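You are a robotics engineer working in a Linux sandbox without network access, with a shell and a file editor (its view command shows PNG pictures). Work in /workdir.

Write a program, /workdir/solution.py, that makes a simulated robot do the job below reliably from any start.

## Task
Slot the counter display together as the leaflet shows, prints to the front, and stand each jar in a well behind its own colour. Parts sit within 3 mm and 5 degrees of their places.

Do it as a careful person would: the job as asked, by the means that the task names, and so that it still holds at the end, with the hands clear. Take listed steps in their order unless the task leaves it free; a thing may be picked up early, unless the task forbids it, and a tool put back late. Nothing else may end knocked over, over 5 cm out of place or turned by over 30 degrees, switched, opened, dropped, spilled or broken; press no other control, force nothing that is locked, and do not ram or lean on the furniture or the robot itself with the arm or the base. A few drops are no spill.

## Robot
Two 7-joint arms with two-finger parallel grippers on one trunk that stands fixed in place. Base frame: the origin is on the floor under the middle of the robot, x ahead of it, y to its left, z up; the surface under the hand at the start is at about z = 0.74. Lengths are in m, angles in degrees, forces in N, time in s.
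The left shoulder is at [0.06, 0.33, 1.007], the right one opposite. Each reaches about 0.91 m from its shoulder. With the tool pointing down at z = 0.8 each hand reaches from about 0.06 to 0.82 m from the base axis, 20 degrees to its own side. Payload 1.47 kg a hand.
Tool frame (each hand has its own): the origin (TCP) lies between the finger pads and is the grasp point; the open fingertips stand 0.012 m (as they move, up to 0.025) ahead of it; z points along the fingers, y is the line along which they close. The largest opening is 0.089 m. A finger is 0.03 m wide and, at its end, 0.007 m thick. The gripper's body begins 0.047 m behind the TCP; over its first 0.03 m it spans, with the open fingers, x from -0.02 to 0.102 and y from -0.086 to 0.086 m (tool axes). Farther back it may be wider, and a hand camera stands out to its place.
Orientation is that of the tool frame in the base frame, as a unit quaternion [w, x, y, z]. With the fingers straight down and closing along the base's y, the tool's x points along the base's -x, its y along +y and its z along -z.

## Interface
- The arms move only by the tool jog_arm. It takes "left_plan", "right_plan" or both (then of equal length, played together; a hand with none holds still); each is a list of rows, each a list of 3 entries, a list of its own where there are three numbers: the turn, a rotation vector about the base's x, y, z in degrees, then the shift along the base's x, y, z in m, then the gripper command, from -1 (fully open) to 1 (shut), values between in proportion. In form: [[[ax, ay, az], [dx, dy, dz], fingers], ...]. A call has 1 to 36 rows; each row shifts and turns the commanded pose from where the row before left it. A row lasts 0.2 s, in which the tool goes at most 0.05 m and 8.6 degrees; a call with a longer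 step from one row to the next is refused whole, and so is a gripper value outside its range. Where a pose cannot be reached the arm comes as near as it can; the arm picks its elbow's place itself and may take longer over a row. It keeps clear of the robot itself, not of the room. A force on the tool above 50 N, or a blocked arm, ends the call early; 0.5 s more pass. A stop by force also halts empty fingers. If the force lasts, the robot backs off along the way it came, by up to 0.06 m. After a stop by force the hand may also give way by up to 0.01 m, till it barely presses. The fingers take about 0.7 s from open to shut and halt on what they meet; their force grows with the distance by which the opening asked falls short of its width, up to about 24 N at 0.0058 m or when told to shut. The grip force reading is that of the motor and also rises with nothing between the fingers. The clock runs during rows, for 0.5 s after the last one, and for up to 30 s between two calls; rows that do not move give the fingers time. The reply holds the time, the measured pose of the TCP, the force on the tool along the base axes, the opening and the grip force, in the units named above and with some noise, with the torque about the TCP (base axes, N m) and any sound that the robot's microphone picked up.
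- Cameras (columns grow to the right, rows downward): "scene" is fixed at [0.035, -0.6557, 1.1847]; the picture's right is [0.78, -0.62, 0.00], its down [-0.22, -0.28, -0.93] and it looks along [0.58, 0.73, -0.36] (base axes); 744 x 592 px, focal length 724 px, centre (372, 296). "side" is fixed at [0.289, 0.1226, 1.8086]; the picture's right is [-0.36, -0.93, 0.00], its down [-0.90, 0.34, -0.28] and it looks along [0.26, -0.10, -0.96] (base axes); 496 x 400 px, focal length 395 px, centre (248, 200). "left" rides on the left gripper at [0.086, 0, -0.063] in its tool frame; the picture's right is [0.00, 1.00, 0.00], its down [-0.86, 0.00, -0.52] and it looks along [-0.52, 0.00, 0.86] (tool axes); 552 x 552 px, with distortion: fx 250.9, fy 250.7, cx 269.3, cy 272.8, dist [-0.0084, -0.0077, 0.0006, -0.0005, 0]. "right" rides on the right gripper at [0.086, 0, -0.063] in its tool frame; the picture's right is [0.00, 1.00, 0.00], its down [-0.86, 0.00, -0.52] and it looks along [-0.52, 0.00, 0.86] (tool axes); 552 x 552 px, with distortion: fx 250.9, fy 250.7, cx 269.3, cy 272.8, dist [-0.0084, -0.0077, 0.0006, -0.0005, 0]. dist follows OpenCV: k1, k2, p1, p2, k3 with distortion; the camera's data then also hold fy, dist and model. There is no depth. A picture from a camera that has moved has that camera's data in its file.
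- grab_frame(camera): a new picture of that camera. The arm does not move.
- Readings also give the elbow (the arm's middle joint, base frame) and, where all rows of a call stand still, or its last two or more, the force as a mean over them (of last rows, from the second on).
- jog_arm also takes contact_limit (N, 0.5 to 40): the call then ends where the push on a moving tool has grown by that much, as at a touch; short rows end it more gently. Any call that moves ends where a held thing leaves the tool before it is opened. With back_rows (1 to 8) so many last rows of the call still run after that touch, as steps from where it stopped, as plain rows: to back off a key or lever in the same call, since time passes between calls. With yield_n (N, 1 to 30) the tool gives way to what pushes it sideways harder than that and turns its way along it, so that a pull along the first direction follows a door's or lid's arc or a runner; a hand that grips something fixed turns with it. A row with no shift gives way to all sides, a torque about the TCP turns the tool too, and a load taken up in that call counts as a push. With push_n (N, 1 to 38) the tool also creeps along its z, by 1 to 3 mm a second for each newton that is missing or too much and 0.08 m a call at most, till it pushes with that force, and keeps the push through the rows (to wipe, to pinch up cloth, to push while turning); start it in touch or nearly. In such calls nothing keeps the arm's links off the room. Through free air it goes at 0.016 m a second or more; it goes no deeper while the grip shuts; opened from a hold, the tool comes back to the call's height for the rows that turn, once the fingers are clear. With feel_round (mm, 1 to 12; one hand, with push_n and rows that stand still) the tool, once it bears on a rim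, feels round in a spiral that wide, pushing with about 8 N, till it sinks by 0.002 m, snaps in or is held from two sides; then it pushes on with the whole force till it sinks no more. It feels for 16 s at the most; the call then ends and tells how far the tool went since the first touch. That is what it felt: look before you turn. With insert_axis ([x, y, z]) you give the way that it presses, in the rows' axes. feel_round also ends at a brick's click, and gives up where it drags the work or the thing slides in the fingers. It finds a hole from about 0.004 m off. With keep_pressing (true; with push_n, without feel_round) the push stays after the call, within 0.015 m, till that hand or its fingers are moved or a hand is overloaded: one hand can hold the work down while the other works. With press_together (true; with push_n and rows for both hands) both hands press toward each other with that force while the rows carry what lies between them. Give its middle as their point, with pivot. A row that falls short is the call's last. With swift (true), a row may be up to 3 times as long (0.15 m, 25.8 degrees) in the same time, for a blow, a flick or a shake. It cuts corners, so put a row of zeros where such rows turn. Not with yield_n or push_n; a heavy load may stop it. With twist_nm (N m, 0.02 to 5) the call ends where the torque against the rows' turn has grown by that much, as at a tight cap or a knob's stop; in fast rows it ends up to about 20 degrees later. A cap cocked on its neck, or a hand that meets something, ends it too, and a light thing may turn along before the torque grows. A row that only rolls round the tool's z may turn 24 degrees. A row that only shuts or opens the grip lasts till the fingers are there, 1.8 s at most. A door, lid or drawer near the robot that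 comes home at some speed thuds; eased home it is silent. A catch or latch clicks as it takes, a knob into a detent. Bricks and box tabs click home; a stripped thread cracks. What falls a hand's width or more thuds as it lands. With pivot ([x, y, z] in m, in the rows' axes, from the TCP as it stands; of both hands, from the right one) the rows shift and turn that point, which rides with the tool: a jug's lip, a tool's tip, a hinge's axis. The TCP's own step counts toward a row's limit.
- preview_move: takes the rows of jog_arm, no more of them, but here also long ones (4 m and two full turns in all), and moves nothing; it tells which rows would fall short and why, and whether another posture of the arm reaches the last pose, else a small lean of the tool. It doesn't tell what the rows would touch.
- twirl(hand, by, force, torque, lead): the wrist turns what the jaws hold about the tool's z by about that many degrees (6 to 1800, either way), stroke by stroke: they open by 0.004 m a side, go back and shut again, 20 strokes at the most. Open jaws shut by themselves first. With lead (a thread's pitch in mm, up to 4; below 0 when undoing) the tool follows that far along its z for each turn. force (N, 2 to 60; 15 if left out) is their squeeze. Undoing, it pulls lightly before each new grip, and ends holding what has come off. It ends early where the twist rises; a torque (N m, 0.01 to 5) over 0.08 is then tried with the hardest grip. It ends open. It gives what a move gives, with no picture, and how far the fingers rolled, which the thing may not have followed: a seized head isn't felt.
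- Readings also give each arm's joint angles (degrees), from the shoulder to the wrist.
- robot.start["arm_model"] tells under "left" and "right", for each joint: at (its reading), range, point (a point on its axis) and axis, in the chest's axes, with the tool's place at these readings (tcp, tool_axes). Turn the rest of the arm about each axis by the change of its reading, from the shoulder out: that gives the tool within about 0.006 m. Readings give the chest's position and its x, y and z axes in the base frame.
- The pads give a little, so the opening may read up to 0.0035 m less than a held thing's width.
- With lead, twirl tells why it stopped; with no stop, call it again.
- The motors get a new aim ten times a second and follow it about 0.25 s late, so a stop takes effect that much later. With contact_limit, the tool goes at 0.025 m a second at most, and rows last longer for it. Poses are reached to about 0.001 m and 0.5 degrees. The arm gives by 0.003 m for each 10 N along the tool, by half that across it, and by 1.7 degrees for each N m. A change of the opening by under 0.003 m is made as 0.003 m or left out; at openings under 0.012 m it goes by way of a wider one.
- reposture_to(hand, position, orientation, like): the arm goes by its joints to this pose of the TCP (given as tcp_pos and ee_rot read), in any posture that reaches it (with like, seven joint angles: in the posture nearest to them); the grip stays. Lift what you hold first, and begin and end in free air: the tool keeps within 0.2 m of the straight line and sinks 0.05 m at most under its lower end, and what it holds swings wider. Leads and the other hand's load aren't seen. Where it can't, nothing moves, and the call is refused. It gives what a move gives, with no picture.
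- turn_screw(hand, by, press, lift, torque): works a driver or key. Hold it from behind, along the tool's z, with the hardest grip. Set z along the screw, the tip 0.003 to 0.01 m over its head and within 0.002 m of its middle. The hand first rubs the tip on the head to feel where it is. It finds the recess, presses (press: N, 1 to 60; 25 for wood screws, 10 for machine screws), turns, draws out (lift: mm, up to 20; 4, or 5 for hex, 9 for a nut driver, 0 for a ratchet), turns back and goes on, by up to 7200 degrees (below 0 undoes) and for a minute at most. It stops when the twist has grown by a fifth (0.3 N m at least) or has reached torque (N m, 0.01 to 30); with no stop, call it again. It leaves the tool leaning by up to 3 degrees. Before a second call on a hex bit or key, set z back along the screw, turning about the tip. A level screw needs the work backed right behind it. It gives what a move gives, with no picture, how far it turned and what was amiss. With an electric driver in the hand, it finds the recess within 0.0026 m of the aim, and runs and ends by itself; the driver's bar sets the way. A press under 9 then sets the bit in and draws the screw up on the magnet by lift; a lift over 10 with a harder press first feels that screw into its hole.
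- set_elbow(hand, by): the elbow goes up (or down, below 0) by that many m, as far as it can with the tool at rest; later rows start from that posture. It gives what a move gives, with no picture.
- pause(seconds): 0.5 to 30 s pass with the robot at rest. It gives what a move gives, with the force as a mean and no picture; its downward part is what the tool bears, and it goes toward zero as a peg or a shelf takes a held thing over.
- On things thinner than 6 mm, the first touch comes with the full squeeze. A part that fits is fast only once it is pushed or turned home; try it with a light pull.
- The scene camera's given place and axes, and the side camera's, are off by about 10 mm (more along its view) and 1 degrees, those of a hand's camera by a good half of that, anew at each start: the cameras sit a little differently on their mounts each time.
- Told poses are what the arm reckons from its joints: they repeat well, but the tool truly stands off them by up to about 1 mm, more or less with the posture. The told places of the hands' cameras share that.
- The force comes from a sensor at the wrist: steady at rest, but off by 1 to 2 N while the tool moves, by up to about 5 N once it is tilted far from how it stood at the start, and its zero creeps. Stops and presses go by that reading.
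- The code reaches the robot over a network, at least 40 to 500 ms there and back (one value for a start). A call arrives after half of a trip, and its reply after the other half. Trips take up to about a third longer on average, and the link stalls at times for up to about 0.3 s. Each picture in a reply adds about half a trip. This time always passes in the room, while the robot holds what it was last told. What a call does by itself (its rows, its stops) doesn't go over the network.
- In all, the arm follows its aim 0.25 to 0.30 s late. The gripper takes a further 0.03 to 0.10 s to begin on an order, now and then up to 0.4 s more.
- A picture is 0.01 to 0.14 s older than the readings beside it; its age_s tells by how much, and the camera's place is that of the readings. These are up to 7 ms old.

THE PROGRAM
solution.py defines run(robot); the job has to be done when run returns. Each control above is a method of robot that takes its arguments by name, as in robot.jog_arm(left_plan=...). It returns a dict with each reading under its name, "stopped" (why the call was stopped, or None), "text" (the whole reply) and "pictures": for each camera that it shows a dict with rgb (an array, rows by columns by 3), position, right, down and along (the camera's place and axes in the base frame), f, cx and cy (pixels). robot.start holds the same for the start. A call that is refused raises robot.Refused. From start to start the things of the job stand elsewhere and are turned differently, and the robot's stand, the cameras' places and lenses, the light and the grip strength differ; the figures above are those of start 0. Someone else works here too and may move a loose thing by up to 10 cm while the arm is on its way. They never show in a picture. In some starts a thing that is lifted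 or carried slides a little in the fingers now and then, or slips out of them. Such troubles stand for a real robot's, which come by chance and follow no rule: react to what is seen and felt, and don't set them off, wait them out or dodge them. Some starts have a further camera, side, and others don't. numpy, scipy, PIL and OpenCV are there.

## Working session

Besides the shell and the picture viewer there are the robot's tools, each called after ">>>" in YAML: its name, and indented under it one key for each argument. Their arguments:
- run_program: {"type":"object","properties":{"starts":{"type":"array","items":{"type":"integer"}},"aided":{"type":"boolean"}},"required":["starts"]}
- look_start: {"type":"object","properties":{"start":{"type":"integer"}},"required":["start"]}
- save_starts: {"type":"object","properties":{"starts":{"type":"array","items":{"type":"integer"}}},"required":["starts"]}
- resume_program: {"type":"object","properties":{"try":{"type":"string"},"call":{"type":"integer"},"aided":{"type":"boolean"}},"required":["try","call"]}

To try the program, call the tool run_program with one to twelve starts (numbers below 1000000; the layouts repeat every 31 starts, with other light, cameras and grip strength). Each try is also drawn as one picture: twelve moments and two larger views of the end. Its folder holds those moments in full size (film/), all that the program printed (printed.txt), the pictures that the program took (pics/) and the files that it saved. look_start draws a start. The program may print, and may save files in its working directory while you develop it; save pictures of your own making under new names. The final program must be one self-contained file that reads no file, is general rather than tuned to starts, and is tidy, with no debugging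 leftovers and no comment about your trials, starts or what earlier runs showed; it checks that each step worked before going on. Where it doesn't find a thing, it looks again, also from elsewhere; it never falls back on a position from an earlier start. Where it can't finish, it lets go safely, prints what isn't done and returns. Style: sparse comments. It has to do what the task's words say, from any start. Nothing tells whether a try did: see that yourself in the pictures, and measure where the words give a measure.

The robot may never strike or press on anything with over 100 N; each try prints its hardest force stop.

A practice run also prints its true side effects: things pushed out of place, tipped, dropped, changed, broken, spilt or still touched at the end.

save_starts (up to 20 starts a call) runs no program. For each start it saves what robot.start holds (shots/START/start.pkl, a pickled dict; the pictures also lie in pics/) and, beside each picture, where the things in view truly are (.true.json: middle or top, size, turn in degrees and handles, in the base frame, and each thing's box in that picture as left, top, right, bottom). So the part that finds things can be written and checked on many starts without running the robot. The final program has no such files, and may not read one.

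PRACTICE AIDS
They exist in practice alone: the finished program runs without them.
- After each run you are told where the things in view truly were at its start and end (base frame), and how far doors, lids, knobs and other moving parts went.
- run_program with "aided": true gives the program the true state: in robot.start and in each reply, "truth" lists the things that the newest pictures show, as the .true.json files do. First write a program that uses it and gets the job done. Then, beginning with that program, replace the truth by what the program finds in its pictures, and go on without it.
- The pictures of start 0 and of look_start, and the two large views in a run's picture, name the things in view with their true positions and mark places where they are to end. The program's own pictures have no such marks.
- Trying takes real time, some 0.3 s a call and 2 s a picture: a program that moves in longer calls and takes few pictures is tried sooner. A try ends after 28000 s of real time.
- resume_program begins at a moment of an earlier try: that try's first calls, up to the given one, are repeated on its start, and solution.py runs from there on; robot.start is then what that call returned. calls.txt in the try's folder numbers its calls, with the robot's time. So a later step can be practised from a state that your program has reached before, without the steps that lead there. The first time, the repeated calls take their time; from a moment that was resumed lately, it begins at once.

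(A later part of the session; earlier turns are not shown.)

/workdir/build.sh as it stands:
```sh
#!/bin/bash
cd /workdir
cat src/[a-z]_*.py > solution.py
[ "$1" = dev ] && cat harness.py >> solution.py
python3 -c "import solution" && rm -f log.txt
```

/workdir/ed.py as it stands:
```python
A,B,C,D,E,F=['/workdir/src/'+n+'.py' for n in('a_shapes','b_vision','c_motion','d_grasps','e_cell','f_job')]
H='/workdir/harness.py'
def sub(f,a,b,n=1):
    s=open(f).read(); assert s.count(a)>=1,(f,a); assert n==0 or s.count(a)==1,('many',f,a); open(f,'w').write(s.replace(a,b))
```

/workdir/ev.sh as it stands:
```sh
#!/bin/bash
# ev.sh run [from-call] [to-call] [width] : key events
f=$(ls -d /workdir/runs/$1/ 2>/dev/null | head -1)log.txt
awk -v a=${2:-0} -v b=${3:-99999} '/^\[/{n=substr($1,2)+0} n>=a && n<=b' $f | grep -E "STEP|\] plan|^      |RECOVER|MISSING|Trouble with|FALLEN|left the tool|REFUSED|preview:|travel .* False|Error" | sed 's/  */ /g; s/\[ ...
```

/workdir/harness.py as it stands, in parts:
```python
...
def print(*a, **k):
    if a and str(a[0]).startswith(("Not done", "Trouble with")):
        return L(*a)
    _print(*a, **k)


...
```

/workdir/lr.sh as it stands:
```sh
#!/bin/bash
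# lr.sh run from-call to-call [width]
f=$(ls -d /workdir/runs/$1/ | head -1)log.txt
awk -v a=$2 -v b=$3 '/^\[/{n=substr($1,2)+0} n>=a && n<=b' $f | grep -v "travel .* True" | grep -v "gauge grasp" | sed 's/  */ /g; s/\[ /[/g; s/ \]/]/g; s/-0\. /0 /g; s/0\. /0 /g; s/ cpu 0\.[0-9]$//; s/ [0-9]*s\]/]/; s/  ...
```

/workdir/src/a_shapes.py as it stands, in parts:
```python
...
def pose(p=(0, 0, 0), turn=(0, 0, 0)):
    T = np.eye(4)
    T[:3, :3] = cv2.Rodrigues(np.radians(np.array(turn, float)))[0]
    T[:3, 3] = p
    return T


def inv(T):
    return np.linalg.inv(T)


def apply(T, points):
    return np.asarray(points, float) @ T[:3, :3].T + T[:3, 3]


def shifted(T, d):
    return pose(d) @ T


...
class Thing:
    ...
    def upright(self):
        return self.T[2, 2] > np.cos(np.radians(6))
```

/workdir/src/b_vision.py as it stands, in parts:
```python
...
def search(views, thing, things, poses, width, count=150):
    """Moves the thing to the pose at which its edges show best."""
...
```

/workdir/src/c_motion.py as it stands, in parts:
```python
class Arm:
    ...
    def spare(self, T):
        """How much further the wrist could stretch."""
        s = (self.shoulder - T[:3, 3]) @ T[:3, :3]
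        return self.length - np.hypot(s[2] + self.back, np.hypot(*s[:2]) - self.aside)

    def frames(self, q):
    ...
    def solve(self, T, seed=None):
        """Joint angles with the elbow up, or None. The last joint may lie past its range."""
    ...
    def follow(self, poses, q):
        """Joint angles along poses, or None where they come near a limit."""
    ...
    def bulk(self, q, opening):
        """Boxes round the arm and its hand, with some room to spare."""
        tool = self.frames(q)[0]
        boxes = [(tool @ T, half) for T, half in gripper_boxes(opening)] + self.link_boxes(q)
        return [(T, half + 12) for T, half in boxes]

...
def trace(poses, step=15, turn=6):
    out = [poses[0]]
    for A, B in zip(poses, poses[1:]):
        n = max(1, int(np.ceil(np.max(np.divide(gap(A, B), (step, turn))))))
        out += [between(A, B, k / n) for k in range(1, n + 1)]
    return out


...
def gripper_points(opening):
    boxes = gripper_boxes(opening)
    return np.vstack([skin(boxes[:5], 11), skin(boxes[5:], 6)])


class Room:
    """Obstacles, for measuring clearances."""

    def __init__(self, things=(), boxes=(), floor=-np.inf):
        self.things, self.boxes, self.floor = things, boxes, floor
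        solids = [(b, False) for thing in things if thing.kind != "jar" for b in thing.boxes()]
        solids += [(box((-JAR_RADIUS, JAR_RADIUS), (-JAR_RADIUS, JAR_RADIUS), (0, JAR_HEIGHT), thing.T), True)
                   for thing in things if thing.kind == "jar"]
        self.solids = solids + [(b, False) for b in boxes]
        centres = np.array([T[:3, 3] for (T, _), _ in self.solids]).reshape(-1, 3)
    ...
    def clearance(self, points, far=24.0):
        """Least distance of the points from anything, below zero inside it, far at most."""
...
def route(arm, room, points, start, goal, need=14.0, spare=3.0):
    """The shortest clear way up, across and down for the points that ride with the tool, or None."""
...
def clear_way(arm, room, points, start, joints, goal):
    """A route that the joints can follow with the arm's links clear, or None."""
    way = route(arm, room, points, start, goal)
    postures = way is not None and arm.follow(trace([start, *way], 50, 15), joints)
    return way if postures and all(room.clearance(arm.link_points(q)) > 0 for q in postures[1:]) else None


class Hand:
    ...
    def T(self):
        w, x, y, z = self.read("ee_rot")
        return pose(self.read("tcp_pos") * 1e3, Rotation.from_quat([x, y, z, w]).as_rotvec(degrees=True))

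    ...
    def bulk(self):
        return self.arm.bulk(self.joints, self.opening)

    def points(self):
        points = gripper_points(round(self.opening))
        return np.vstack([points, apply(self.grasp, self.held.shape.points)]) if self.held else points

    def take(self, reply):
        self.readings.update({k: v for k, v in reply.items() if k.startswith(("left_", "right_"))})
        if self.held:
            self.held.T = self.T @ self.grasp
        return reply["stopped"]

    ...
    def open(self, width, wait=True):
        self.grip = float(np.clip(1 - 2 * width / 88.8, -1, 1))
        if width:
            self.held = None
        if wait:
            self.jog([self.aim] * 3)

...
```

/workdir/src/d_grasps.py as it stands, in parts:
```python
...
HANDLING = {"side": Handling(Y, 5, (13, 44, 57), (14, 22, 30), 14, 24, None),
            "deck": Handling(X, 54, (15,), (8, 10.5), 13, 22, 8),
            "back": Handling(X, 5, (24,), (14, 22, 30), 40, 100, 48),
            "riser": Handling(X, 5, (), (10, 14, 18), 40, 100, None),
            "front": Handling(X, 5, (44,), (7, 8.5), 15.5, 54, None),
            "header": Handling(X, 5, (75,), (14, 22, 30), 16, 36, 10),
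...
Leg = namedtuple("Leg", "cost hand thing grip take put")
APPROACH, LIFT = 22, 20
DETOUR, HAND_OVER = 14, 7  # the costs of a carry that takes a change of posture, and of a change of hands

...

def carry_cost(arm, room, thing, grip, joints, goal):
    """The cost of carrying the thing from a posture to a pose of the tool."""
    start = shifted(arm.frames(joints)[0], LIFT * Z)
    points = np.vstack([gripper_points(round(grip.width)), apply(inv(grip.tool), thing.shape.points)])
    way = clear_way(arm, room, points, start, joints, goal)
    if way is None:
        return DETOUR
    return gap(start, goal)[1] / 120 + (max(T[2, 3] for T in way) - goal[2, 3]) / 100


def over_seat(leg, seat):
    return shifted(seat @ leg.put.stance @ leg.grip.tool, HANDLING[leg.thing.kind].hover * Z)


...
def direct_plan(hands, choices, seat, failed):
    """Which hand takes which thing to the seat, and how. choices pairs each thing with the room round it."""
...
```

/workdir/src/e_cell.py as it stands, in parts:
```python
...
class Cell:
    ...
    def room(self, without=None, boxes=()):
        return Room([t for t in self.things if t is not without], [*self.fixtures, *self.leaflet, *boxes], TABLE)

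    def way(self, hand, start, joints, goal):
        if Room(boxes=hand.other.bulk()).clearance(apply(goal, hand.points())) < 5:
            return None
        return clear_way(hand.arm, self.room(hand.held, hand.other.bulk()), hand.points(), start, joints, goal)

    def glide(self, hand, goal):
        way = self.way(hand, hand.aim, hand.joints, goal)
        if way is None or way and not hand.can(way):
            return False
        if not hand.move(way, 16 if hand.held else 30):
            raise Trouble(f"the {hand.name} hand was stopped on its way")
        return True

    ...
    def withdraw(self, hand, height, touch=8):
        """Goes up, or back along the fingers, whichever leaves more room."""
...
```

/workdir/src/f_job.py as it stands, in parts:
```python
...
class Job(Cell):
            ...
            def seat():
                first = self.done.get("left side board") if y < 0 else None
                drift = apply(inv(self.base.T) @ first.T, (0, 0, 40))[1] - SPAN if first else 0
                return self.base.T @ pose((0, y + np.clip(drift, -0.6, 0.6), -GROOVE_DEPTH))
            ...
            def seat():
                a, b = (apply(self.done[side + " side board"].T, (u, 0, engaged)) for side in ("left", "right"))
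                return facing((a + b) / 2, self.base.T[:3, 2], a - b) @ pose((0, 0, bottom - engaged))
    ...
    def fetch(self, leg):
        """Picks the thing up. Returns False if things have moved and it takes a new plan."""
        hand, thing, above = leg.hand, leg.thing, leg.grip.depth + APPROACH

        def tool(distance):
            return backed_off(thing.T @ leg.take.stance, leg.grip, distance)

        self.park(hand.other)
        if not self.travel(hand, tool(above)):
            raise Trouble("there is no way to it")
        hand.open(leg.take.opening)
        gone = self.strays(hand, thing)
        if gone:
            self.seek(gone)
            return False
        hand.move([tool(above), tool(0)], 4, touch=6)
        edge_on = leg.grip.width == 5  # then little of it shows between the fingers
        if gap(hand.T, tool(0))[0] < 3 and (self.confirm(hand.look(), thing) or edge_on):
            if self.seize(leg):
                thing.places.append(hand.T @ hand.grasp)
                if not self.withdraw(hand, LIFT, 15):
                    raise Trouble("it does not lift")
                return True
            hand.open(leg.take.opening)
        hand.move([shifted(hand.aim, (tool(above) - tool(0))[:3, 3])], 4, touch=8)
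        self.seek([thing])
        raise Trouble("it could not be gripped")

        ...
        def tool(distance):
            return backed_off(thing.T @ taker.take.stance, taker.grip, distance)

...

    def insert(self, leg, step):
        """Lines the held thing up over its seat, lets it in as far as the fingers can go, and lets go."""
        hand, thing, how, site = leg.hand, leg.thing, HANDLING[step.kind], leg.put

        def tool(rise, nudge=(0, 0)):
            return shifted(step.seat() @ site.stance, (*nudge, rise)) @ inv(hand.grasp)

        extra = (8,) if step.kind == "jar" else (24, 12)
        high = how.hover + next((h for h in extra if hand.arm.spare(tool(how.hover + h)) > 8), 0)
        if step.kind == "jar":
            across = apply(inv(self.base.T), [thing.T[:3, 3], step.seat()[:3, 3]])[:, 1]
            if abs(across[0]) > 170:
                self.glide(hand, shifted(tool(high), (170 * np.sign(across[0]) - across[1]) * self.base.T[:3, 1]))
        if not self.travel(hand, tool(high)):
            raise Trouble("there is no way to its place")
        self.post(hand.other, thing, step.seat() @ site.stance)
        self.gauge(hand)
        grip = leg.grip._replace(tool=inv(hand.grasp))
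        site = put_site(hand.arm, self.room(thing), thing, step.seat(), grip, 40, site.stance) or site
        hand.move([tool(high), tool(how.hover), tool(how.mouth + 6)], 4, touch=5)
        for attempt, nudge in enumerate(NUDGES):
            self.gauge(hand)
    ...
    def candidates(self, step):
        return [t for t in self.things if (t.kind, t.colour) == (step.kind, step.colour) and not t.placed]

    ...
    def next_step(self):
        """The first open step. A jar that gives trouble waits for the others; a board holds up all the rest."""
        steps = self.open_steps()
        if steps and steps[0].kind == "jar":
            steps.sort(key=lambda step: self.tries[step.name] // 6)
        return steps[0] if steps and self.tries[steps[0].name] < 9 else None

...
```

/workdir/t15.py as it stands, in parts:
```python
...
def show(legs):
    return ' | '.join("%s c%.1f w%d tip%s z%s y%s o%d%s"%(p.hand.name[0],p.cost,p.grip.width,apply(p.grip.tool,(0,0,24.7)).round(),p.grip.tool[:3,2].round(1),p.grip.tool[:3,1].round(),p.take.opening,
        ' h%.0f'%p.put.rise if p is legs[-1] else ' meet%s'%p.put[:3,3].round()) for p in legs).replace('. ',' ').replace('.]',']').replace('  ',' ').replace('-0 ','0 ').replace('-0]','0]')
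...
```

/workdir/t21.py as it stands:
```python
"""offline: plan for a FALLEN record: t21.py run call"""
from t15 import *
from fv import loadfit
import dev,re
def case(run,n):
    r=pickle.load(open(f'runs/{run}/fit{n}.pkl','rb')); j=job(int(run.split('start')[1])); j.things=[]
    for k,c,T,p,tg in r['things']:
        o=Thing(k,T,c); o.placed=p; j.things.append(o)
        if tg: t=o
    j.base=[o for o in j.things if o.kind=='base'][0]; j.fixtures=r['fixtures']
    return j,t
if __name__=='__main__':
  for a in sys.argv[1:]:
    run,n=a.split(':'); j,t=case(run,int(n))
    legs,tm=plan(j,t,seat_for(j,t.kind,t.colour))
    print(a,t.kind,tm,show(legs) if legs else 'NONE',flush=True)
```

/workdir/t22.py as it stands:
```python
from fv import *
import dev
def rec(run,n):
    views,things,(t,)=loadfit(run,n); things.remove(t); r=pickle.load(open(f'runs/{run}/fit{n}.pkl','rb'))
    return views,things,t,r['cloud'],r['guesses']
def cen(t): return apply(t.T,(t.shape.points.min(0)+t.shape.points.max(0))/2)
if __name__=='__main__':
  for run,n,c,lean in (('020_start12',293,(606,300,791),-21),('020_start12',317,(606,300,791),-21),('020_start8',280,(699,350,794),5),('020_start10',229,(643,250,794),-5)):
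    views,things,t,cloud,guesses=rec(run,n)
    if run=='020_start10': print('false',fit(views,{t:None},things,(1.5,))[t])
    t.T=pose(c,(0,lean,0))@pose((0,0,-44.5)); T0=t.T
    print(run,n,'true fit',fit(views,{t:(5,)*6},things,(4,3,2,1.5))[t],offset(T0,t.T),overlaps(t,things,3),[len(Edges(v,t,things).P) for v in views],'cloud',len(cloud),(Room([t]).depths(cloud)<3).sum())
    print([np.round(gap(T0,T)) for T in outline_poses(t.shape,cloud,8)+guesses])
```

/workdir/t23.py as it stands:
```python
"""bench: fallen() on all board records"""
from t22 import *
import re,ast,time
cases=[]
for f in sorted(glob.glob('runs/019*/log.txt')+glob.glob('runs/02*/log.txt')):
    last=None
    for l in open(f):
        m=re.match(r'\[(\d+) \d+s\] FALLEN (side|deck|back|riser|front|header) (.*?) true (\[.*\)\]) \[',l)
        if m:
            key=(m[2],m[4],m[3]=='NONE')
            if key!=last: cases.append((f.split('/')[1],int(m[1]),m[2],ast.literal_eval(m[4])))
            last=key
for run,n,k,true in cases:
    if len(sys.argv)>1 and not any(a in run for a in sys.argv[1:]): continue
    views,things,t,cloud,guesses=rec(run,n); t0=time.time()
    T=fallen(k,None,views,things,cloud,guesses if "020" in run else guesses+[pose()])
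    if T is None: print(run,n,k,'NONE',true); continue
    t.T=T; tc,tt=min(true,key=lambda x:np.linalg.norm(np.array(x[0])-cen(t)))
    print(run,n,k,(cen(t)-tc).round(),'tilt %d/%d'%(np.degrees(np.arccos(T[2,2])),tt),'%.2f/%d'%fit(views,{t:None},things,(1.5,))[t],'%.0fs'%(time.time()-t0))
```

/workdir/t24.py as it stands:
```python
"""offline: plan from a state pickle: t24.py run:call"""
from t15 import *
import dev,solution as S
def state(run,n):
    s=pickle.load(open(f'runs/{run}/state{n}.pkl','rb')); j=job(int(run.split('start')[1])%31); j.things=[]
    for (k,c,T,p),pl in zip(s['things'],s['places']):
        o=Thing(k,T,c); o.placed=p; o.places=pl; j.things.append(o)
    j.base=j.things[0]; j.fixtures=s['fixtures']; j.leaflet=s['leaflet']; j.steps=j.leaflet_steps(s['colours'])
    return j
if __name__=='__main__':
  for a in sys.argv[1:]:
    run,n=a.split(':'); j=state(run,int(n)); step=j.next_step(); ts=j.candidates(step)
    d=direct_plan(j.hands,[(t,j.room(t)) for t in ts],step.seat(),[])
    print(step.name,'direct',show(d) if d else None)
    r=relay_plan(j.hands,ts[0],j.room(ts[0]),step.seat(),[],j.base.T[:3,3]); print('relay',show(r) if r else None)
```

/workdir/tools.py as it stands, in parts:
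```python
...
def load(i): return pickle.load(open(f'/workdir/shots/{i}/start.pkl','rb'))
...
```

```bash
cd /workdir; python3 - <<'E'
import pickle,numpy as np
np.set_printoptions(precision=4,suppress=True)
f=open('/workdir/runs/022_start17/rec.pkl','rb'); n=0; last=None
while 1:
    try: name,k,r=pickle.load(f)
    except EOFError: break
    n+=1
    if 124<=n<=128 and name=='jog_arm':
        print(n,r['time_s'],r['right_torque'],r['right_grasp_force'],r['right_joint angles'],[l for l in r['text'].split('\n') if not l.startswith(('left','right','chest','time'))][:3])
        if n==127: print(np.array([[*a,*b] for a,b,c in k['right_plan']]))
    if n in (131,132):
        for x in r['truth']: print(n,x['name'][:12],x.get('centre'),x.get('tilt'),end='; ')
        print()
E
python3 fv.py 022_start17 276 132; python3 -c "
import cv2
a=cv2.imread('v/f.png');print(a.shape)"
```

```text
124 240.0 [0.03, 0.09, 0.02] 26.3 [0.4, 44.3, 9.0, 77.6, -9.9, 51.7, 12.6] []
125 241.6 [0.04, -0.04, -0.01] 26.4 [0.4, 42.8, 9.2, 76.6, -9.6, 54.0, 12.3] []
127 243.8 [0.04, -0.07, -0.03] 26.7 [10.4, 45.1, 9.2, 66.7, -11.0, 61.6, 20.9] []
[[ 0.0644  0.0054  0.0693 -0.0005  0.0137  0.0042]
 [ 0.0644  0.0054  0.0693 -0.0005  0.0137  0.0042]
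 [ 0.0644  0.0054  0.0693 -0.0005  0.0137  0.0042]
 [ 0.0644  0.0054  0.0693 -0.0005  0.0137  0.0042]
 [ 0.0644  0.0054  0.0693 -0.0005  0.0137  0.0042]
 [ 0.0644  0.0054  0.0693 -0.0005  0.0137  0.0042]
 [ 0.0644  0.0054  0.0693 -0.0005  0.0137  0.0042]
 [ 0.0644  0.0054  0.0693 -0.0005  0.0137  0.0042]]
128 244.6 [0.06, 0.01, 0.01] 26.2 [9.8, 45.7, 10.0, 66.5, -9.6, 62.0, 20.8] []
131 stepped side [0.728, 0.16, 0.822] 0; 131 stepped side [0.721, -0.143, 0.842] 12; 131 jar deck [0.572, 0.333, 0.756] 0; 131 jar deck [0.577, 0.048, 0.756] 0; 131 low front bo [0.64, 0.334, 0.771] 0; 131 riser board [0.751, 0.336, 0.793] 0; 131 tall back bo [0.807, 0.337, 0.831] 0; 131 header sign [0.695, 0.335, 0.794] 0; 131 pine bath sa [0.795, -0.233, 0.777] 0; 131 lemon bath s [0.657, -0.316, 0.777] 0; 131 rose bath sa [0.584, -0.157, 0.777] 0; 131 lake bath sa [0.797, -0.313, 0.777] 0; 131 pine bath sa [0.646, -0.25, 0.777] 0; 131 lemon bath s [0.727, -0.314, 0.777] 0; 131 rose bath sa [0.725, -0.234, 0.777] 0; 131 lake bath sa [0.586, -0.277, 0.777] 0; 
132 stepped side [0.728, 0.16, 0.822] 0; 132 stepped side [0.721, -0.143, 0.842] 12; 132 jar deck [0.572, 0.333, 0.756] 0; 132 jar deck [0.577, 0.048, 0.756] 0; 132 low front bo [0.64, 0.334, 0.771] 0; 132 riser board [0.751, 0.336, 0.793] 0; 132 tall back bo [0.807, 0.337, 0.831] 0; 132 header sign [0.695, 0.335, 0.794] 0; 132 pine bath sa [0.795, -0.233, 0.777] 0; 132 lemon bath s [0.657, -0.316, 0.777] 0; 132 rose bath sa [0.584, -0.157, 0.777] 0; 132 lake bath sa [0.797, -0.313, 0.777] 0; 132 pine bath sa [0.646, -0.25, 0.777] 0; 132 lemon bath s [0.727, -0.314, 0.777] 0; 132 rose bath sa [0.725, -0.234, 0.777] 0; 132 lake bath sa [0.586, -0.277, 0.777] 0; 
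(552, 1104, 3)
```

View /workdir/v/f.png

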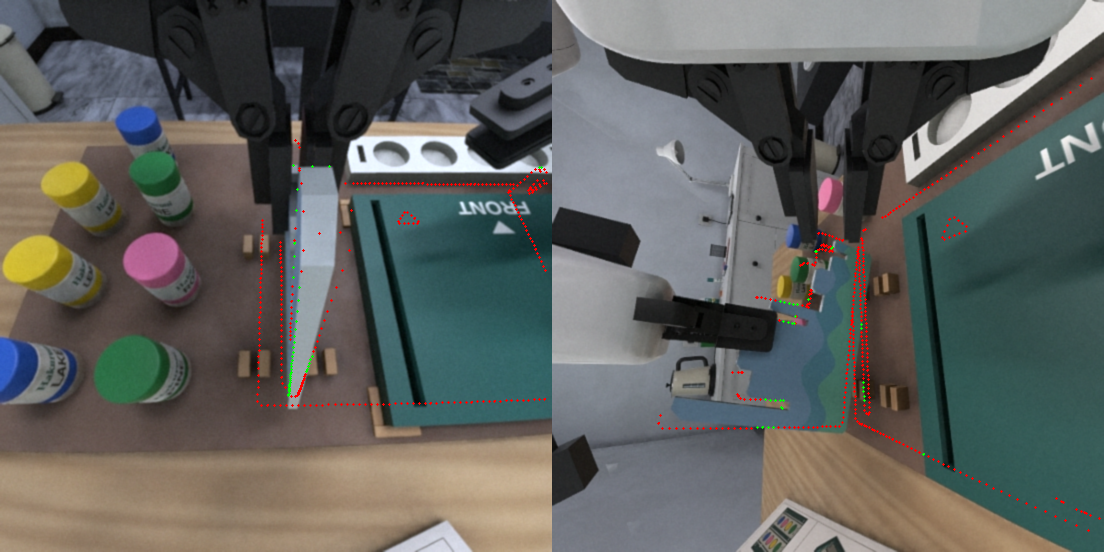

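```bash
cd /workdir; cat > t26.py <<'E'
import re,glob,numpy as np
for f in sorted(glob.glob('runs/019*/log.txt')+glob.glob('runs/02*/log.txt')):
    prev=None; kind=None; n=0
    for l in open(f):
        m=re.search(r'STEP \d+ (.*) real',l)
        if m: kind=m[1]; prev=None; n=0
        m=re.search(r'tip \[(.*?)\] z \[(.*?)\]',l)
        if m and prev is None and kind: prev=('nom',np.array(m[1].split(),float),np.array(m[2].split(),float))
        if 'hand_over' in l: prev=0; kind=None
        m=re.match(r'\[(\d+) .*gauge grasp \[(.*?)\]',l)
        if m and kind:
            from scipy.spatial.transform import Rotation as R
            g=np.array(m[2].split(),float); z=R.from_rotvec(g[3:],degrees=True).apply((0,0,1)); tip=g[:3]+24.7*z
            a,b=prev[1],prev[2]
            if 'jar' in kind: d=abs(tip[2]-a[2]); ang=abs(np.degrees(np.arccos(-z[2])-np.arccos(np.clip(-b[2]/np.linalg.norm(b),-1,1)))) if n else 0
            else: d=np.linalg.norm(np.abs(tip)-np.abs(a)); ang=np.degrees(np.arccos(np.clip(np.abs(z)@np.abs(b)/np.linalg.norm(b),-1,1)))
            if d>4 or ang>5: print(f[5:-8],m[1],kind[:12],n,'d %.1f ang %.1f'%(d,ang),(tip-a).round())
            prev=('g',tip,z); n+=1
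E
python3 t26.py
```

```text
019_start0 140 left side bo 0 d 45.4 ang 89.9 [-62.   5. -43.]
019_start0 220 right side b 0 d 38.1 ang 90.0 [-53.   5. -30.]
019_start0 265 lower deck 1 d 0.5 ang 7.5 [-0. -1. -0.]
019_start0 1493 rose jar in  0 d 6.2 ang 0.0 [ 0. -0.  6.]
019_start1 207 right side b 0 d 1.3 ang 15.0 [ 1. -0.  0.]
019_start1 301 upper deck 0 d 20.0 ang 15.0 [ -0. -20.  -2.]
019_start15 964 rose jar in  0 d 23.2 ang 0.0 [  4.  -0. -23.]
019_start17 200 lower deck 12 d 0.6 ang 8.0 [-0. -1. -0.]
019_start17 206 lower deck 14 d 0.6 ang 5.6 [ 0. -0.  0.]
019_start17 212 lower deck 16 d 0.6 ang 5.3 [-0. -1.  0.]
019_start4 393 lemon jar in 0 d 25.3 ang 0.0 [  6.  -0. -25.]
019_start6 222 upper deck 0 d 20.7 ang 16.6 [ 1. 22. -2.]
019_start6 345 front board 0 d 49.8 ang 89.3 [ -3.  47. -15.]
019_start6 427 header 0 d 21.6 ang 78.8 [-10. -24.  -7.]
019_start6 537 pine jar in  0 d 21.5 ang 0.0 [  2.   0. -21.]
019_start6 647 lake jar in  0 d 4.4 ang 0.0 [0. 0. 4.]
019_start6 739 lemon jar in 0 d 32.1 ang 0.0 [  2.   1. -32.]
019_start9 205 lower deck 0 d 16.4 ang 0.2 [ 0. 15.  6.]
019_start9 431 pine jar in  0 d 12.8 ang 0.0 [  1.  -0. -13.]
020_start12 243 back board 0 d 5.0 ang 1.2 [ 0. -1.  5.]
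021_start101 128 left side bo 1 d 11.2 ang 0.1 [ 1.  0. 11.]
021_start101 131 left side bo 2 d 8.6 ang 0.1 [-0. -0.  9.]
021_start110 596 pine jar in  0 d 6.0 ang 0.0 [0. 0. 6.]
021_start111 514 lemon jar in 0 d 5.3 ang 0.0 [0. 0. 5.]
021_start113 222 lower deck 1 d 0.7 ang 7.5 [-0.  0. -1.]
021_start113 225 lower deck 2 d 0.4 ang 5.3 [0. 0. 0.]
021_start113 376 header 0 d 18.5 ang 1.8 [-0.  0. 19.]
021_start114 100 left side bo 0 d 8.6 ang 1.4 [0. 0. 9.]
021_start114 247 riser 1 d 4.7 ang 0.1 [-0.  0.  5.]
022_start12 218 back board 0 d 6.9 ang 0.9 [ 0. -0.  7.]
022_start14 288 riser 1 d 4.3 ang 1.1 [ 0.  0. -4.]
```

```bash
cd /workdir; ./lr.sh 022_start17 591 600 230 | grep -v misfit
```

```text
[591] FALLEN deck [755.5 15.3 777.] tilt 1 true [([683.0, -34.0, 789.0], 6), ([756.0, 16.0, 776.0], 0)] [573, 576, 579, 582, 585, 591] cpu 2.6
[591] seek ['deck'] cpu 5.5
[591] RECOVER Trouble('it was not seen to sit right')
[591] Trouble with the upper deck: it was not seen to sit right.
[591] STEP 3 upper deck real 1169
[591] plan thing [755.6 15.3 769.5 -1.7 -0.1 179.7]
 left c4.0 w54 tip [0 97.3 -0.4] z [0 -0.3 -1.] y [-1. 0 0.] take w76 [0 0 180.] meet [649.3 -36.8 872.8 -9.7 0 -0.]
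 right c4.0 w54 tip [0 -19.5 5.5] z [0 0.7 -0.7] y [1. 0 0.] take w76 [0 0 0.] put h0.0 [0 0 0.] cpu 8.7
[593] jog r n18 [370.3 -409.4 1090.3] F [-0.5 0.4 0.8] w13.7 J7 -108 
[594] rep l n0 [370.5 409.1 1089.9] F [-0.5 -0.3 -0.3] w13.2 J7 -83 
[596] jog l n19 [757.9 139.2 857.8] F [-27.9 18.8 33.6] w21.1 J7 -79 
[596] RECOVER Trouble('the left hand was stopped on its way')
[596] Trouble with the upper deck: the left hand was stopped on its way.
[596] STEP 3 upper deck real 1196
[596] plan thing [755.6 15.3 769.5 -1.7 -0.1 179.7]
 left c5.0 w54 tip [0 -97.3 -0.4] z [0 0.3 -1.] y [1. 0 0.] take w76 [0 0 0.] meet [649.3 -36.8 872.8 0 -15.2 -179.4]
 right c4.0 w54 tip [0 -19.5 5.5] z [0 0.7 -0.7] y [1. 0 0.] take w76 [0 0 180.] put h0.0 [0 0 0.] cpu 9.1
[598] jog l n1 [762.7 134. 843.1] F [-7.2 9. 16.] w31.7 J7 -78 stopped in row 1 (left hand): the force on the tool passed its limit at 65 N (the readings are from after the stop); the commanded pose is now the measured one
[598] RECOVER Trouble('the left hand was stopped on its way')
[598] Trouble with the upper deck: the left hand was stopped on its way.
[598] STEP 3 upper deck real 1229
[598] plan thing [755.6 15.3 769.5 -1.7 -0.1 179.7]
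 left c9.0 w54 tip [0 97.3 -0.4] z [0 -0.3 -1.] y [-1. 0 0.] take w76 [0 0 180.] meet [649.3 -36.8 872.8 -9.7 0 -0.]
 right c4.0 w54 tip [0 -19.5 5.5] z [0 0.7 -0.7] y [1. 0 0.] take w76 [0 0 0.] put h0.0 [0 0 0.] cpu 9.7
[600] jog l n1 [752.4 133.3 846.3] F [0.2 -0.4 1.7] w31.2 J7 -79 
[600] RECOVER Trouble('the left hand was stopped on its way')
[600] Trouble with the upper deck: the left hand was stopped on its way.
[600] STEP 3 upper deck real 1250
[600] plan thing [755.6 15.3 769.5 -1.7 -0.1 179.7]
 left c10.0 w54 tip [0 -97.3 -0.4] z [0 0.3 -1.] y [1. 0 0.] take w76 [0 0 0.] meet [649.3 -36.8 872.8 0 -15.2 -179.4]
 right c4.0 w54 tip [0 -19.5 5.5] z [0 0.7 -0.7] y [1. 0 0.] take w76 [0 0 180.] put h0.0 [0 0 0.] cpu 10.5
```

```bash
cd /workdir; for s in 1 3 6; do ./ev.sh 022_start$s 200 300 150 | head -9; done; ./ev.sh 022_start2 213 300 140;  ./ev.sh 022_start14 239 300 170 | head -8
```

```text
[207] jog l n31 [672.6 156.8 1043.6] F [0.8 0.4 0.] w0.0 J7 -53 INJECTED: the held thing left the tool
[207] RECOVER Trouble('the left hand was stopped on its way')
[229] FALLEN back NONE true [([674, 345, 874], 90)]
[253] FALLEN back NONE true [([674, 345, 874], 90)]
[277] FALLEN back NONE true [([674, 345, 874], 90)]
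[200] STEP 4 back board
[200] plan thing [751.6 350.2 748.8 -0.1 -0.1 0.1]
 left c8.0 w5 tip [0 -63. 131.5] z [0 -0.7 -0.7] y [-1. 0 0.] take w36 [0 0 0.] put h0.0 [0 0 0.]
[216] jog l n34 [681. 51.8 1046.6] F [-3.2 -1.6 -0.8] w0.0 J7 -88 INJECTED: the held thing left the tool
[216] RECOVER Trouble('the left hand was stopped on its way')
[238] FALLEN back NONE true [([837, 202, 756], 83)]
[262] FALLEN back NONE true [([837, 202, 756], 83)]
[286] FALLEN back NONE true [([837, 202, 756], 83)]
[219] STEP 4 back board
[219] plan thing [752.2 350 749.2 0 0 0.]
 left c8.2 w5 tip [0 -63. 131.5] z [0 -0.7 -0.7] y [-1. 0 0.] take w36 [0 0 0.] put h0.0 [0 0 0.]
[234] jog l n34 [680.3 67.6 1047.6] F [0.4 0 0.5] w0.0 J7 -87 INJECTED: the held thing left the tool
[234] RECOVER Trouble('the left hand was stopped on its way')
[256] FALLEN back NONE true [([833, 151, 813], 144)]
[280] FALLEN back [833.1 150.7 813.5] tilt 144 true [([833, 151, 813], 144)]
[280] Trouble with the back board: the left hand was stopped on its way.
[280] STEP 4 back board
[213] jog l n31 [679.3 393. 1047.] F [0 0.3 0.4] w0.0 J7 -101 INJECTED: the held thing left the tool
[213] RECOVER Trouble('the left hand was stopped on its way')
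[238] FALLEN back [681.5 420.7 841.8] tilt 4 true [([682, 420, 841], 5)]
[238] Trouble with the back board: the left hand was stopped on its way.
[238] STEP 4 back board
[238] plan thing [681.6 414. 759.6 -4.6 -0.1 -0.7]
 left c16.7 w5 tip [0 0 131.5] z [0 -0.3 -1.] y [1. 0 0.] take w36 [0 0 0.] put h0.0 [0 0 0.]
[250] RECOVER Trouble('the left hand finds no way out')
[276] FALLEN back [682.1 419.6 841.3] tilt 4 true [([682, 420, 841], 5)]
[276] Trouble with the back board: the left hand finds no way out.
[276] STEP 4 back board
[276] plan thing [682. 412.8 759.1 -4.7 0 -0.6]
 left c19.2 w5 tip [0 63. 123.5] z [0 0.3 -1.] y [1. 0 0.] take w36 [0 0 0.] put h0.0 [0 0 0.]
[288] RECOVER Trouble('the left hand finds no way out')
[239] jog l n29 [634.1 300.3 930.3] F [0.2 0.1 -0.1] w0.0 J7 95 INJECTED: the held thing left the tool
[239] RECOVER Trouble('the left hand was stopped on its way')
[261] FALLEN riser [689.5 300.7 766.4] tilt 89 true [([691, 300, 765], 90)]
[261] Trouble with the riser: the left hand was stopped on its way.
[261] STEP 5 riser
[261] plan thing [645. 300.5 766.4 -0.2 90 0.2]
 left c12.6 w5 tip [0 115. 19.8] z [0 -1. 0.] y [1. 0 0.] take w26 [0 0 38.] meet [581.2 -102.9 913.2 40.2 -19.2 7.1]
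 right c5.8 w5 tip [0 0 79.] z [0 0 -1.] y [1. 0 0.] take w36 [0 0 0.] put h17.5 [0 0 0.]
```

```bash
cd /workdir; ./lr.sh 022_start2 238 252 170 | grep -v misfit; ls runs/022_start3/film | head -20; python3 - <<'E'
import cv2,numpy as np,glob
ims=[]
for s,n in ((3,None),(6,None),(1,None)):
    a=cv2.imread(f'/workdir/runs/022_start{s}/film.png'); ims.append(a[600:1000,68:572])
cv2.imwrite('/workdir/v/g.png',np.hstack([i[:, 100:500] for i in ims]))
E
```

```text
[238] FALLEN back [681.5 420.7 841.8] tilt 4 true [([682.0, 420.0, 841.0], 5)] [220, 223, 226, 229, 232, 238] cpu 5.0
[238] seek ['back'] cpu 8.5
[238] Trouble with the back board: the left hand was stopped on its way.
[238] STEP 4 back board real 605
[238] plan thing [681.6 414. 759.6 -4.6 -0.1 -0.7]
 left c16.7 w5 tip [0 0 131.5] z [0 -0.3 -1.] y [1. 0 0.] take w36 [0 0 0.] put h0.0 [0 0 0.] cpu 144.9
[240] jog l n9 [369.4 409.9 1089.6] F [-0.3 0.2 0.3] w12.9 J7 -143 
[241] rep l n0 [370.5 410.2 1089.9] F [-0.1 0 0.3] w12.9 J7 69 
[243] jog l n12 [682.5 436.4 961.5] F [-0.3 0.1 0.6] w12.9 J7 69 
[244] jog l n2 [682.5 436.5 961.7] F [-0.2 0.3 0.4] w36.1 J7 69 
[245] fit [245] back 0.97/63 [0 3.2 1.4 -0.4 0 0.]
[246] jog l n15 c6 [682. 434.9 913.1] F [0 -0.2 0.5] w36.1 J7 67 
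[247] fit [247] back 0.84/74 [-0.6 2. 0.2 0.7 0.2 0.1]
[248] jog l n2 [682. 435. 913.5] F [0.1 -0.2 0.5] w4.9 J7 67 
[249] jog l n4 c15 [682.3 434.2 933.9] F [-0.3 0 -0.7] w4.9 J7 68 
[250] set l n0 [682.4 434.2 933.7] F [-0.2 -0.2 -0.8] w4.9 J7 68 
[250] RECOVER Trouble('the left hand finds no way out')
[252] jog l n1 [681.6 434.9 933.3] F [-0.4 0 -0.6] w4.9 J7 68 
00_0s.png
01_37s.png
02_79s.png
03_120s.png
04_200s.png
05_282s.png
06_350s.png
07_493s.png
08_686s.png
09_853s.png
10_1002s.png
11_1158s.png
```

View /workdir/v/g.png

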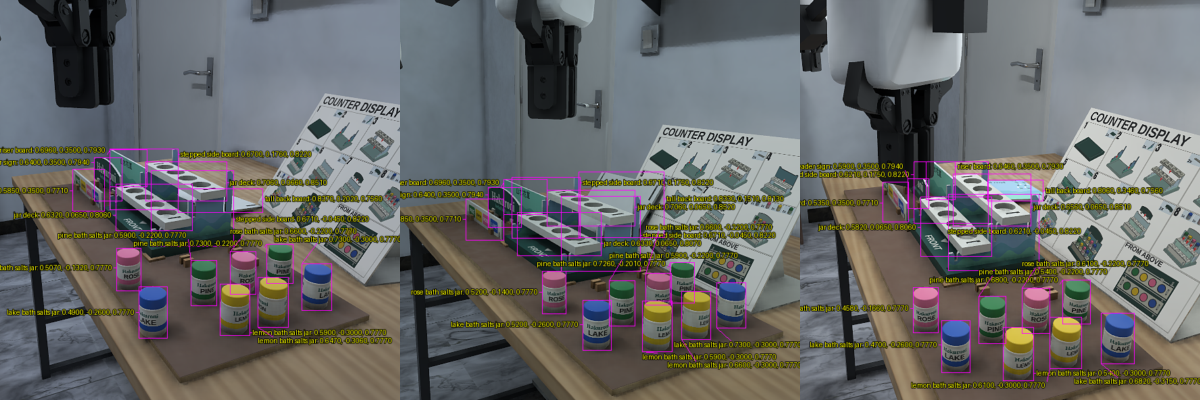

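```bash
cd /workdir; cat > t27.py <<'E'
from t24 import *
j=state('022_start2',238); step=j.next_step(); t=j.candidates(step)[0]; room=j.room(t); seat=step.seat()
t0=time.time(); legs=direct_plan(j.hands,[(t,room)],seat,[]); print(show(legs),time.time()-t0)
leg=legs[0]; arm=leg.hand.arm; start=shifted(t.T@leg.grip.tool,20*Z); goal=over_seat(leg,seat)
pts=np.vstack([gripper_points(5),apply(inv(leg.grip.tool),t.shape.points)])
print('spare',arm.spare(start),arm.spare(goal),[round(arm.spare(shifted(start,h*Z))) for h in (30,60,100,130)],'clear',room.clearance(apply(start,pts)),room.clearance(apply(goal,pts)))
w=route(arm,room,pts,start,goal); print(w and [T[:3,3].round() for T in w])
print(np.degrees(leg.take.joints).round(),np.degrees(leg.put.joints).round())
for h in (0,20,40,60,80): print(h,room.clearance(apply(shifted(start,h*Z),pts)))
E
python3 t27.py
```

```text
l c15.5 w5 tip[ 0  0 124] z[0 -0.3 -1 ] y[-1 0 0] o36 h0 10.187631368637085
spare 53.960126910146755 37.40935174015431 [45, 35, 20, 8] clear 4.193000637769359 0.8182500253577849
None
[ -17.   39.    2.   72.   18.   75. -112.] [  8.  36.   2.  76.  15.  66. -86.]
0 4.193000637769359
20 2.6234779081072697
40 0.9325833190392672
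60 -0.37536187005142096
80 9.749561863627079
```

```bash
cd /workdir; cat > e11.py <<'E'
from ed import *
sub(C,'''    def points(self):
        points = gripper_points(round(self.opening))
        return np.vstack([points, apply(self.grasp, self.held.shape.points)]) if self.held else points
''','''    def points(self, sag=0):
        if self.held:
            return laden_points(self.opening, self.held, self.grasp, sag * self.T[2, :3])
        return gripper_points(round(self.opening))
''')
sub(C,'''class Room:
''','''def laden_points(opening, thing, grasp, sag):
    """Points of a hand and its load, in the tool's frame, with room for the load to slide down by a vector."""
    points = apply(grasp, thing.shape.points)
    return np.vstack([gripper_points(round(opening)), points, points - sag])


class Room:
''')
sub(D,'''APPROACH, LIFT = 22, 20
''','''APPROACH, LIFT, SAG = 22, 32, 9
''')
sub(D,'''def carry_cost(arm, room, thing, grip, joints, goal):
    """The cost of carrying the thing from a posture to a pose of the tool."""
    start = shifted(arm.frames(joints)[0], LIFT * Z)
    points = np.vstack([gripper_points(round(grip.width)), apply(inv(grip.tool), thing.shape.points)])
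''','''def lift_height(arm, room, points, T):
    """How far the tool has to rise from T for its load to hang free."""
    heights = (h for h in range(LIFT, 140, 15) if arm.spare(shifted(T, h * Z)) > 4)
    return next((h for h in heights if room.clearance(apply(T, points) + h * Z) > 6), LIFT)


def carry_cost(arm, room, thing, grip, joints, goal):
    """The cost of carrying the thing from a posture to a pose of the tool."""
    start = arm.frames(joints)[0]
    points = laden_points(grip.width, thing, inv(grip.tool), SAG * start[2, :3])
    start = shifted(start, lift_height(arm, room, points, start) * Z)
''')
sub(E,'''        return clear_way(hand.arm, self.room(hand.held, hand.other.bulk()), hand.points(), start, joints, goal)
''','''        return clear_way(hand.arm, self.room(hand.held, hand.other.bulk()), hand.points(SAG), start, joints, goal)
''')
sub(F,'''                if not self.withdraw(hand, LIFT, 15):
''','''                if not self.withdraw(hand, lift_height(hand.arm, self.room(thing), hand.points(SAG), hand.aim), 15):
''')
sub(F,'''        if step.kind == "jar":
            across = apply(inv(self.base.T), [thing.T[:3, 3], step.seat()[:3, 3]])[:, 1]
            if abs(across[0]) > 170:
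                self.glide(hand, shifted(tool(high), (170 * np.sign(across[0]) - across[1]) * self.base.T[:3, 1]))
        if not self.travel''','''        for stop in self.stops(hand, tool(high)):
            self.glide(hand, stop)
        if not self.travel''')
sub(F,'''    def insert(self, leg, step):
''','''    def stops(self, hand, goal):
        """Poses to pass on the way to a goal, so that a load that falls stays on the mat."""
        kind, (ahead, aside, _) = hand.held.kind, self.base.T[:3, :3].T
        here, there = (apply(inv(self.base.T), (T @ hand.grasp)[:3, 3])[1] for T in (hand.aim, goal))
        if kind == "jar" and abs(here) > 170:
            return [shifted(goal, (170 * np.sign(here) - there) * aside)]
        if kind == "header":
            return [shifted(goal, -45 * ahead)]
        if kind == "back" and hand.held.upright():
            return [T @ pose(turn=-12 * aside @ T[:3, :3]) for T in (hand.aim, shifted(goal, -55 * ahead))]
        return []

    def insert(self, leg, step):
''')
E
python3 e11.py; ./build.sh dev; cat t5.py | head -50; python3 t23.py 022_start1 022_start3 022_start6
```

```text
from dev import *
import time,sys
KIND={'stepped side board':'side','jar deck':'deck','low front board':'front','riser board':'riser','tall back board':'back','header sign':'header'}
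def world(i):
    th=[]
    for t in truth(i):
        k=KIND.get(t['name'],'jar'); c=np.array(t['centre'])*1e3
        yaw=0 if k=='jar' else (t['yaw']+180)%180-90
        th.append(Thing(k,pose((c[0],c[1],749),(0,0,yaw)),t['name'].split()[0] if k=='jar' else None))
    b=[t for t in th if t.kind=='back'][0].T
    return Thing('base',pose((b[0,3]-82,b[1,3]-285,769))),th
class FakeRobot:
    def __init__(s,st): s.start=st
def job(i):
    j=Job(FakeRobot(load(i))); base,th=world(i); j.base=base; j.things=[base]+th
    j.place_leaflet(base.T@pose((130,0,-20),(0,15,0)))
    j.fixtures=[box(*MAT,base.T),box((-102, 103), (-138, 138), (-BASE_THICK, -9), base.T)]+[b for t in th if t.kind not in('jar','deck') for b in holder(t)]
    return j
STEPS=[('side',None,pose((0,110,-14))),('side',None,pose((0,-110,-14))),('deck',None,pose((-38.5,0,30))),('deck',None,pose((35,0,75))),('back',None,pose((68,0,0))),('riser',None,pose((2,0,0))),('front',None,pose((-70.5,0,0))),('header',None,pose((68,0,137.5)))]
STEPS+=[('jar',c,pose((x,y,z))) for x,z in((35,79),(-38.5,34)) for y,c in zip(WELLS,HUES)]
if __name__=='__main__':
  verbose='-v' in sys.argv
  for i in [int(a) for a in sys.argv[1:] if a!='-v']:
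    j=job(i); B=j.base.T; line=[]
    print('start',i,B[:2,3],end='\n' if verbose else ' ')
    for k,c,S in STEPS:
        t0=time.time()
        ch=[(t,j.room(t)) for t in j.things if t.kind==k and t.colour==c and not t.placed]
        p=direct_plan(j.hands,ch,B@S,[])
        if not p: line.append(k+':NONE'); t=ch[0][0]
        else:
            p=p[0]; t=p.thing; g=p.grip.tool; tilt=np.degrees(np.arctan2(g[0,2]+g[1,2],-g[2,2])); tip=apply(g,(0,0,24.7))
            h=p.hand; h.held,h.grasp=t,inv(g); h.readings[h.name+'_opening']=p.grip.width/1e3
            o=h.other; T,q=o.ready(0); o.readings[o.name+'_tcp_pos']=T[:3,3]/1e3; o.readings[o.name+'_ee_rot']=np.roll(Rotation.from_matrix(T[:3,:3]).as_quat(),1); o.readings[o.name+'_joint angles']=np.degrees(q)
            a=shifted(t.T@p.take.stance@g,20*Z); w=j.way(h,a,h.arm.solve(a,p.take.joints),shifted(B@S@p.put.stance@g,HANDLING[k].hover*Z)); h.held=None
            line.append('%s%.0f%s'%(h.name[0],p.cost,'' if w else '!'))
            if verbose: print('  %-6s %-5s c%.1f tip%s tilt%3.0f cam%+d take c%.1f w%d %s sp%d| put c%.1f h%.1f %s sp%d way %s %.1fs'%(k,p.hand.name,p.cost,tip.round(),tilt,np.sign(g[0,0]+g[1,0]),p.take.cost,p.take.opening,turn_of(p.take.stance)[1:].round(),p.hand.arm.spare(t.T@p.take.stance@g),p.put.cost,p.put.rise,turn_of(p.put.stance)[1:].round(),p.hand.arm.spare(B@S@p.put.stance@g),w and len(w),time.time()-t0))
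        t.T=B@S; t.placed=True
    print(*line)
022_start1 229 back NONE [([674.0, 345.0, 874.0], 90)]
022_start1 396 back NONE [([674.0, 345.0, 874.0], 90), ([806.0, 346.0, 756.0], 90)]
022_start1 420 back NONE [([806.0, 346.0, 756.0], 90)]
022_start1 588 back [ 2. -1. -0.] tilt 90/90 0.92/1061 4s
022_start12 267 riser [-0.  0.  1.] tilt 0/0 0.92/1396 3s
022_start12 302 riser [-0.  0.  1.] tilt 0/0 0.91/1383 3s
022_start13 260 riser [-0. -0.  0.] tilt 42/42 0.97/1355 2s
022_start14 261 riser [-2.  1.  1.] tilt 89/90 0.95/999 2s
022_start17 164 side NONE [([728.0, 160.0, 822.0], 0), ([718.0, -247.0, 789.0], 56)]
022_start17 238 deck NONE [([572.0, 333.0, 756.0], 0), ([577.0, 48.0, 756.0], 0)]
022_start17 310 deck [  0. -53.   1.] tilt 1/0 0.61/1389 3s
022_start17 357 back NONE [([807.0, 337.0, 831.0], 0)]
022_start17 357 header NONE [([695.0, 335.0, 794.0], 0)]
022_start17 357 riser NONE [([751.0, 336.0, 793.0], 0)]
022_start17 357 front NONE [([640.0, 334.0, 771.0], 0)]
022_start17 357 deck [-1. -2.  0.] tilt 0/0 0.96/1024 3s
022_start17 543 deck [-1. -0.  1.] tilt 5/6 0.97/1919 3s
022_start17 591 deck [-1. -1.  1.] tilt 1/0 0.96/1780 3s
022_start17 636 deck NONE [([713.0, -50.0, 789.0], 6), ([788.0, -10.0, 776.0], 0)]
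022_start17 768 back [ -0.  -1. -61.] tilt 0/0 0.08/895 4s
022_start17 768 header NONE [([739.0, 319.0, 794.0], 0)]
022_start17 768 riser NONE [([798.0, 317.0, 794.0], 4)]
022_start17 768 front [-1. -1.  0.] tilt 0/0 0.90/1077 2s
022_start17 794 back NONE [([851.0, 316.0, 831.0], 0)]
022_start17 818 back [-2.  0.  1.] tilt 0/0 0.88/154 4s
022_start3 238 back NONE [([837.0, 202.0, 756.0], 83)]
022_start3 546 back [-1. -0.  1.] tilt 82/83 0.96/868 4s
022_start6 256 back NONE [([833.0, 151.0, 813.0], 144)]
022_start6 280 back [ 0. -0.  1.] tilt 144/144 0.87/844 4s
```

```bash
cd /workdir; python3 - <<'E'
from ed import *
sub('t5.py','''            a=shifted(t.T@p.take.stance@g,20*Z); w=j.way(h,a,h.arm.solve(a,p.take.joints),shifted(B@S@p.put.stance@g,HANDLING[k].hover*Z)); h.held=None
            line.append('%s%.0f%s'%(h.name[0],p.cost,'' if w else '!'))
''','''            def at(T):
                h.aim=T; h.readings[h.name+'_tcp_pos']=T[:3,3]/1e3; h.readings[h.name+'_ee_rot']=np.roll(Rotation.from_matrix(T[:3,:3]).as_quat(),1); t.T=T@h.grasp
            a=t.T@p.take.stance@g; at(a); lh=lift_height(h.arm,j.room(t),h.points(SAG),a); a=shifted(a,lh*Z); at(a); q=h.arm.solve(a,p.take.joints)
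            goal=shifted(B@S@p.put.stance@g,HANDLING[k].hover*Z); goal=next((G for G in (shifted(goal,e*Z) for e in ((8,) if k=='jar' else (24,12))) if h.arm.spare(G)>8),goal); mark='' if lh==LIFT else '^%d'%lh; top=0
            for s in j.stops(h,goal)+[goal]:
                w=j.way(h,h.aim,q,s)
                if w is None: mark+='!' if s is goal else '?'
                elif w: q=h.arm.follow(trace([h.aim,*w],50,15),q)[-1]; top=max(top,*[apply(T@h.grasp,t.shape.points)[:,2].min() for T in w]); at(s)
            h.held=None
            line.append('%s%.0f%s/%d'%(h.name[0],p.cost,mark,top-749))
''')
E
(python3 t5.py 0 2 5 13 > v/o1.txt 2>&1 &  python3 t5.py 17 3 4 18 > v/o2.txt 2>&1; wait); cat v/o1.txt v/o2.txt
```

```text
start 0 [620.  65.] l3/54 r2/54 r4/96 l5/141 l2/146 l7/144 l9/98 l2/217 r4/135 r6/135 l5/135 r6/135 r6/90 r5/90 r5/90 r5/90
start 2 [620. 165.] l2/54 r2/54 l4/96 l4/141 l2/146 l7/144 l9/98 l2/217 l3/135 l7/135 l5/135 r6/135 l5/90 r7/90 l5/90 r5/90
start 5 [720.  65.] l6/54 r2/54 l4/96 l8/132 l14/167 l10/144 l9/98 l15/192 r6?/135 r7/135 l6?/135 r7/135 r5/90 r6/90 r5/90 r5/90
start 13 [670. 165.] l2/54 l2/54 l4/96 l4/141 l13/146 l7/144 l9/98 l3/217 l3/135 l7/135 l5/135 l5/135 l6/90 r8/90 l5/90 r5/90
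start 17 [720. -35.] r4/54 r2/54 r4/96 r12/132 l16/167 l10/144 l9/98 l16/192 r5/135 r8/135 r6/135 r6/135 r5/90 r7/90 r5/90 r8/90
start 3 [670.  65.] l4/54 r2/54 l4/96 l5/141 l8/137 l7/144 l9/98 l3/205 r5/135 r8/135 l5?/135 r6/135 r4/90 r7/90 r5/90 r5/90
start 4 [670. -35.] r3/54 r2/54 l4/96 r6/141 l7/137 l8/144 l9/98 l4/217 r4/135 r7/135 r6/135 r7/135 r3/90 r7/90 r5/90 r8/90
start 18 [620.  65.] l3/54 r2/54 r4/96 l5/141 l2/146 l7/144 l9/98 l2/217 r5/135 r6/135 l5/135 r6/135 r4/90 r5/90 r5/90 r5/90
```

```bash
cd /workdir; (python3 t21.py 022_start3:546 022_start6:280 > v/o1.txt 2>&1 & python3 t21.py 022_start1:588 > v/o2.txt 2>&1; wait); cat v/o1.txt v/o2.txt; ./ev.sh 022_start1 540 700 150 | head -8
```

```text
022_start3:546 back 1+5s NONE
022_start6:280 back 1+4s NONE
022_start1:588 back 2+5s NONE
[540] FALLEN back NONE true [([806, 346, 756], 90)]
[564] FALLEN back NONE true [([806, 346, 756], 90)]
[588] FALLEN back [807.7 344.6 756.] tilt 89 true [([806, 346, 756], 90)]
[588] Trouble with the back board: no grip fits.
[588] STEP 4 back board
[588] plan NONE
[612] FALLEN back [807.2 344.6 756.] tilt 90 true [([806, 346, 756], 90)]
[612] Trouble with the back board: no grip fits.
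```

```bash
cd /workdir; cat > cfg.json <<'E'
{"drop": {"all":[4]}, "until": {"all": 5}, "seed": 1}
E
```

```text
(no output)
```

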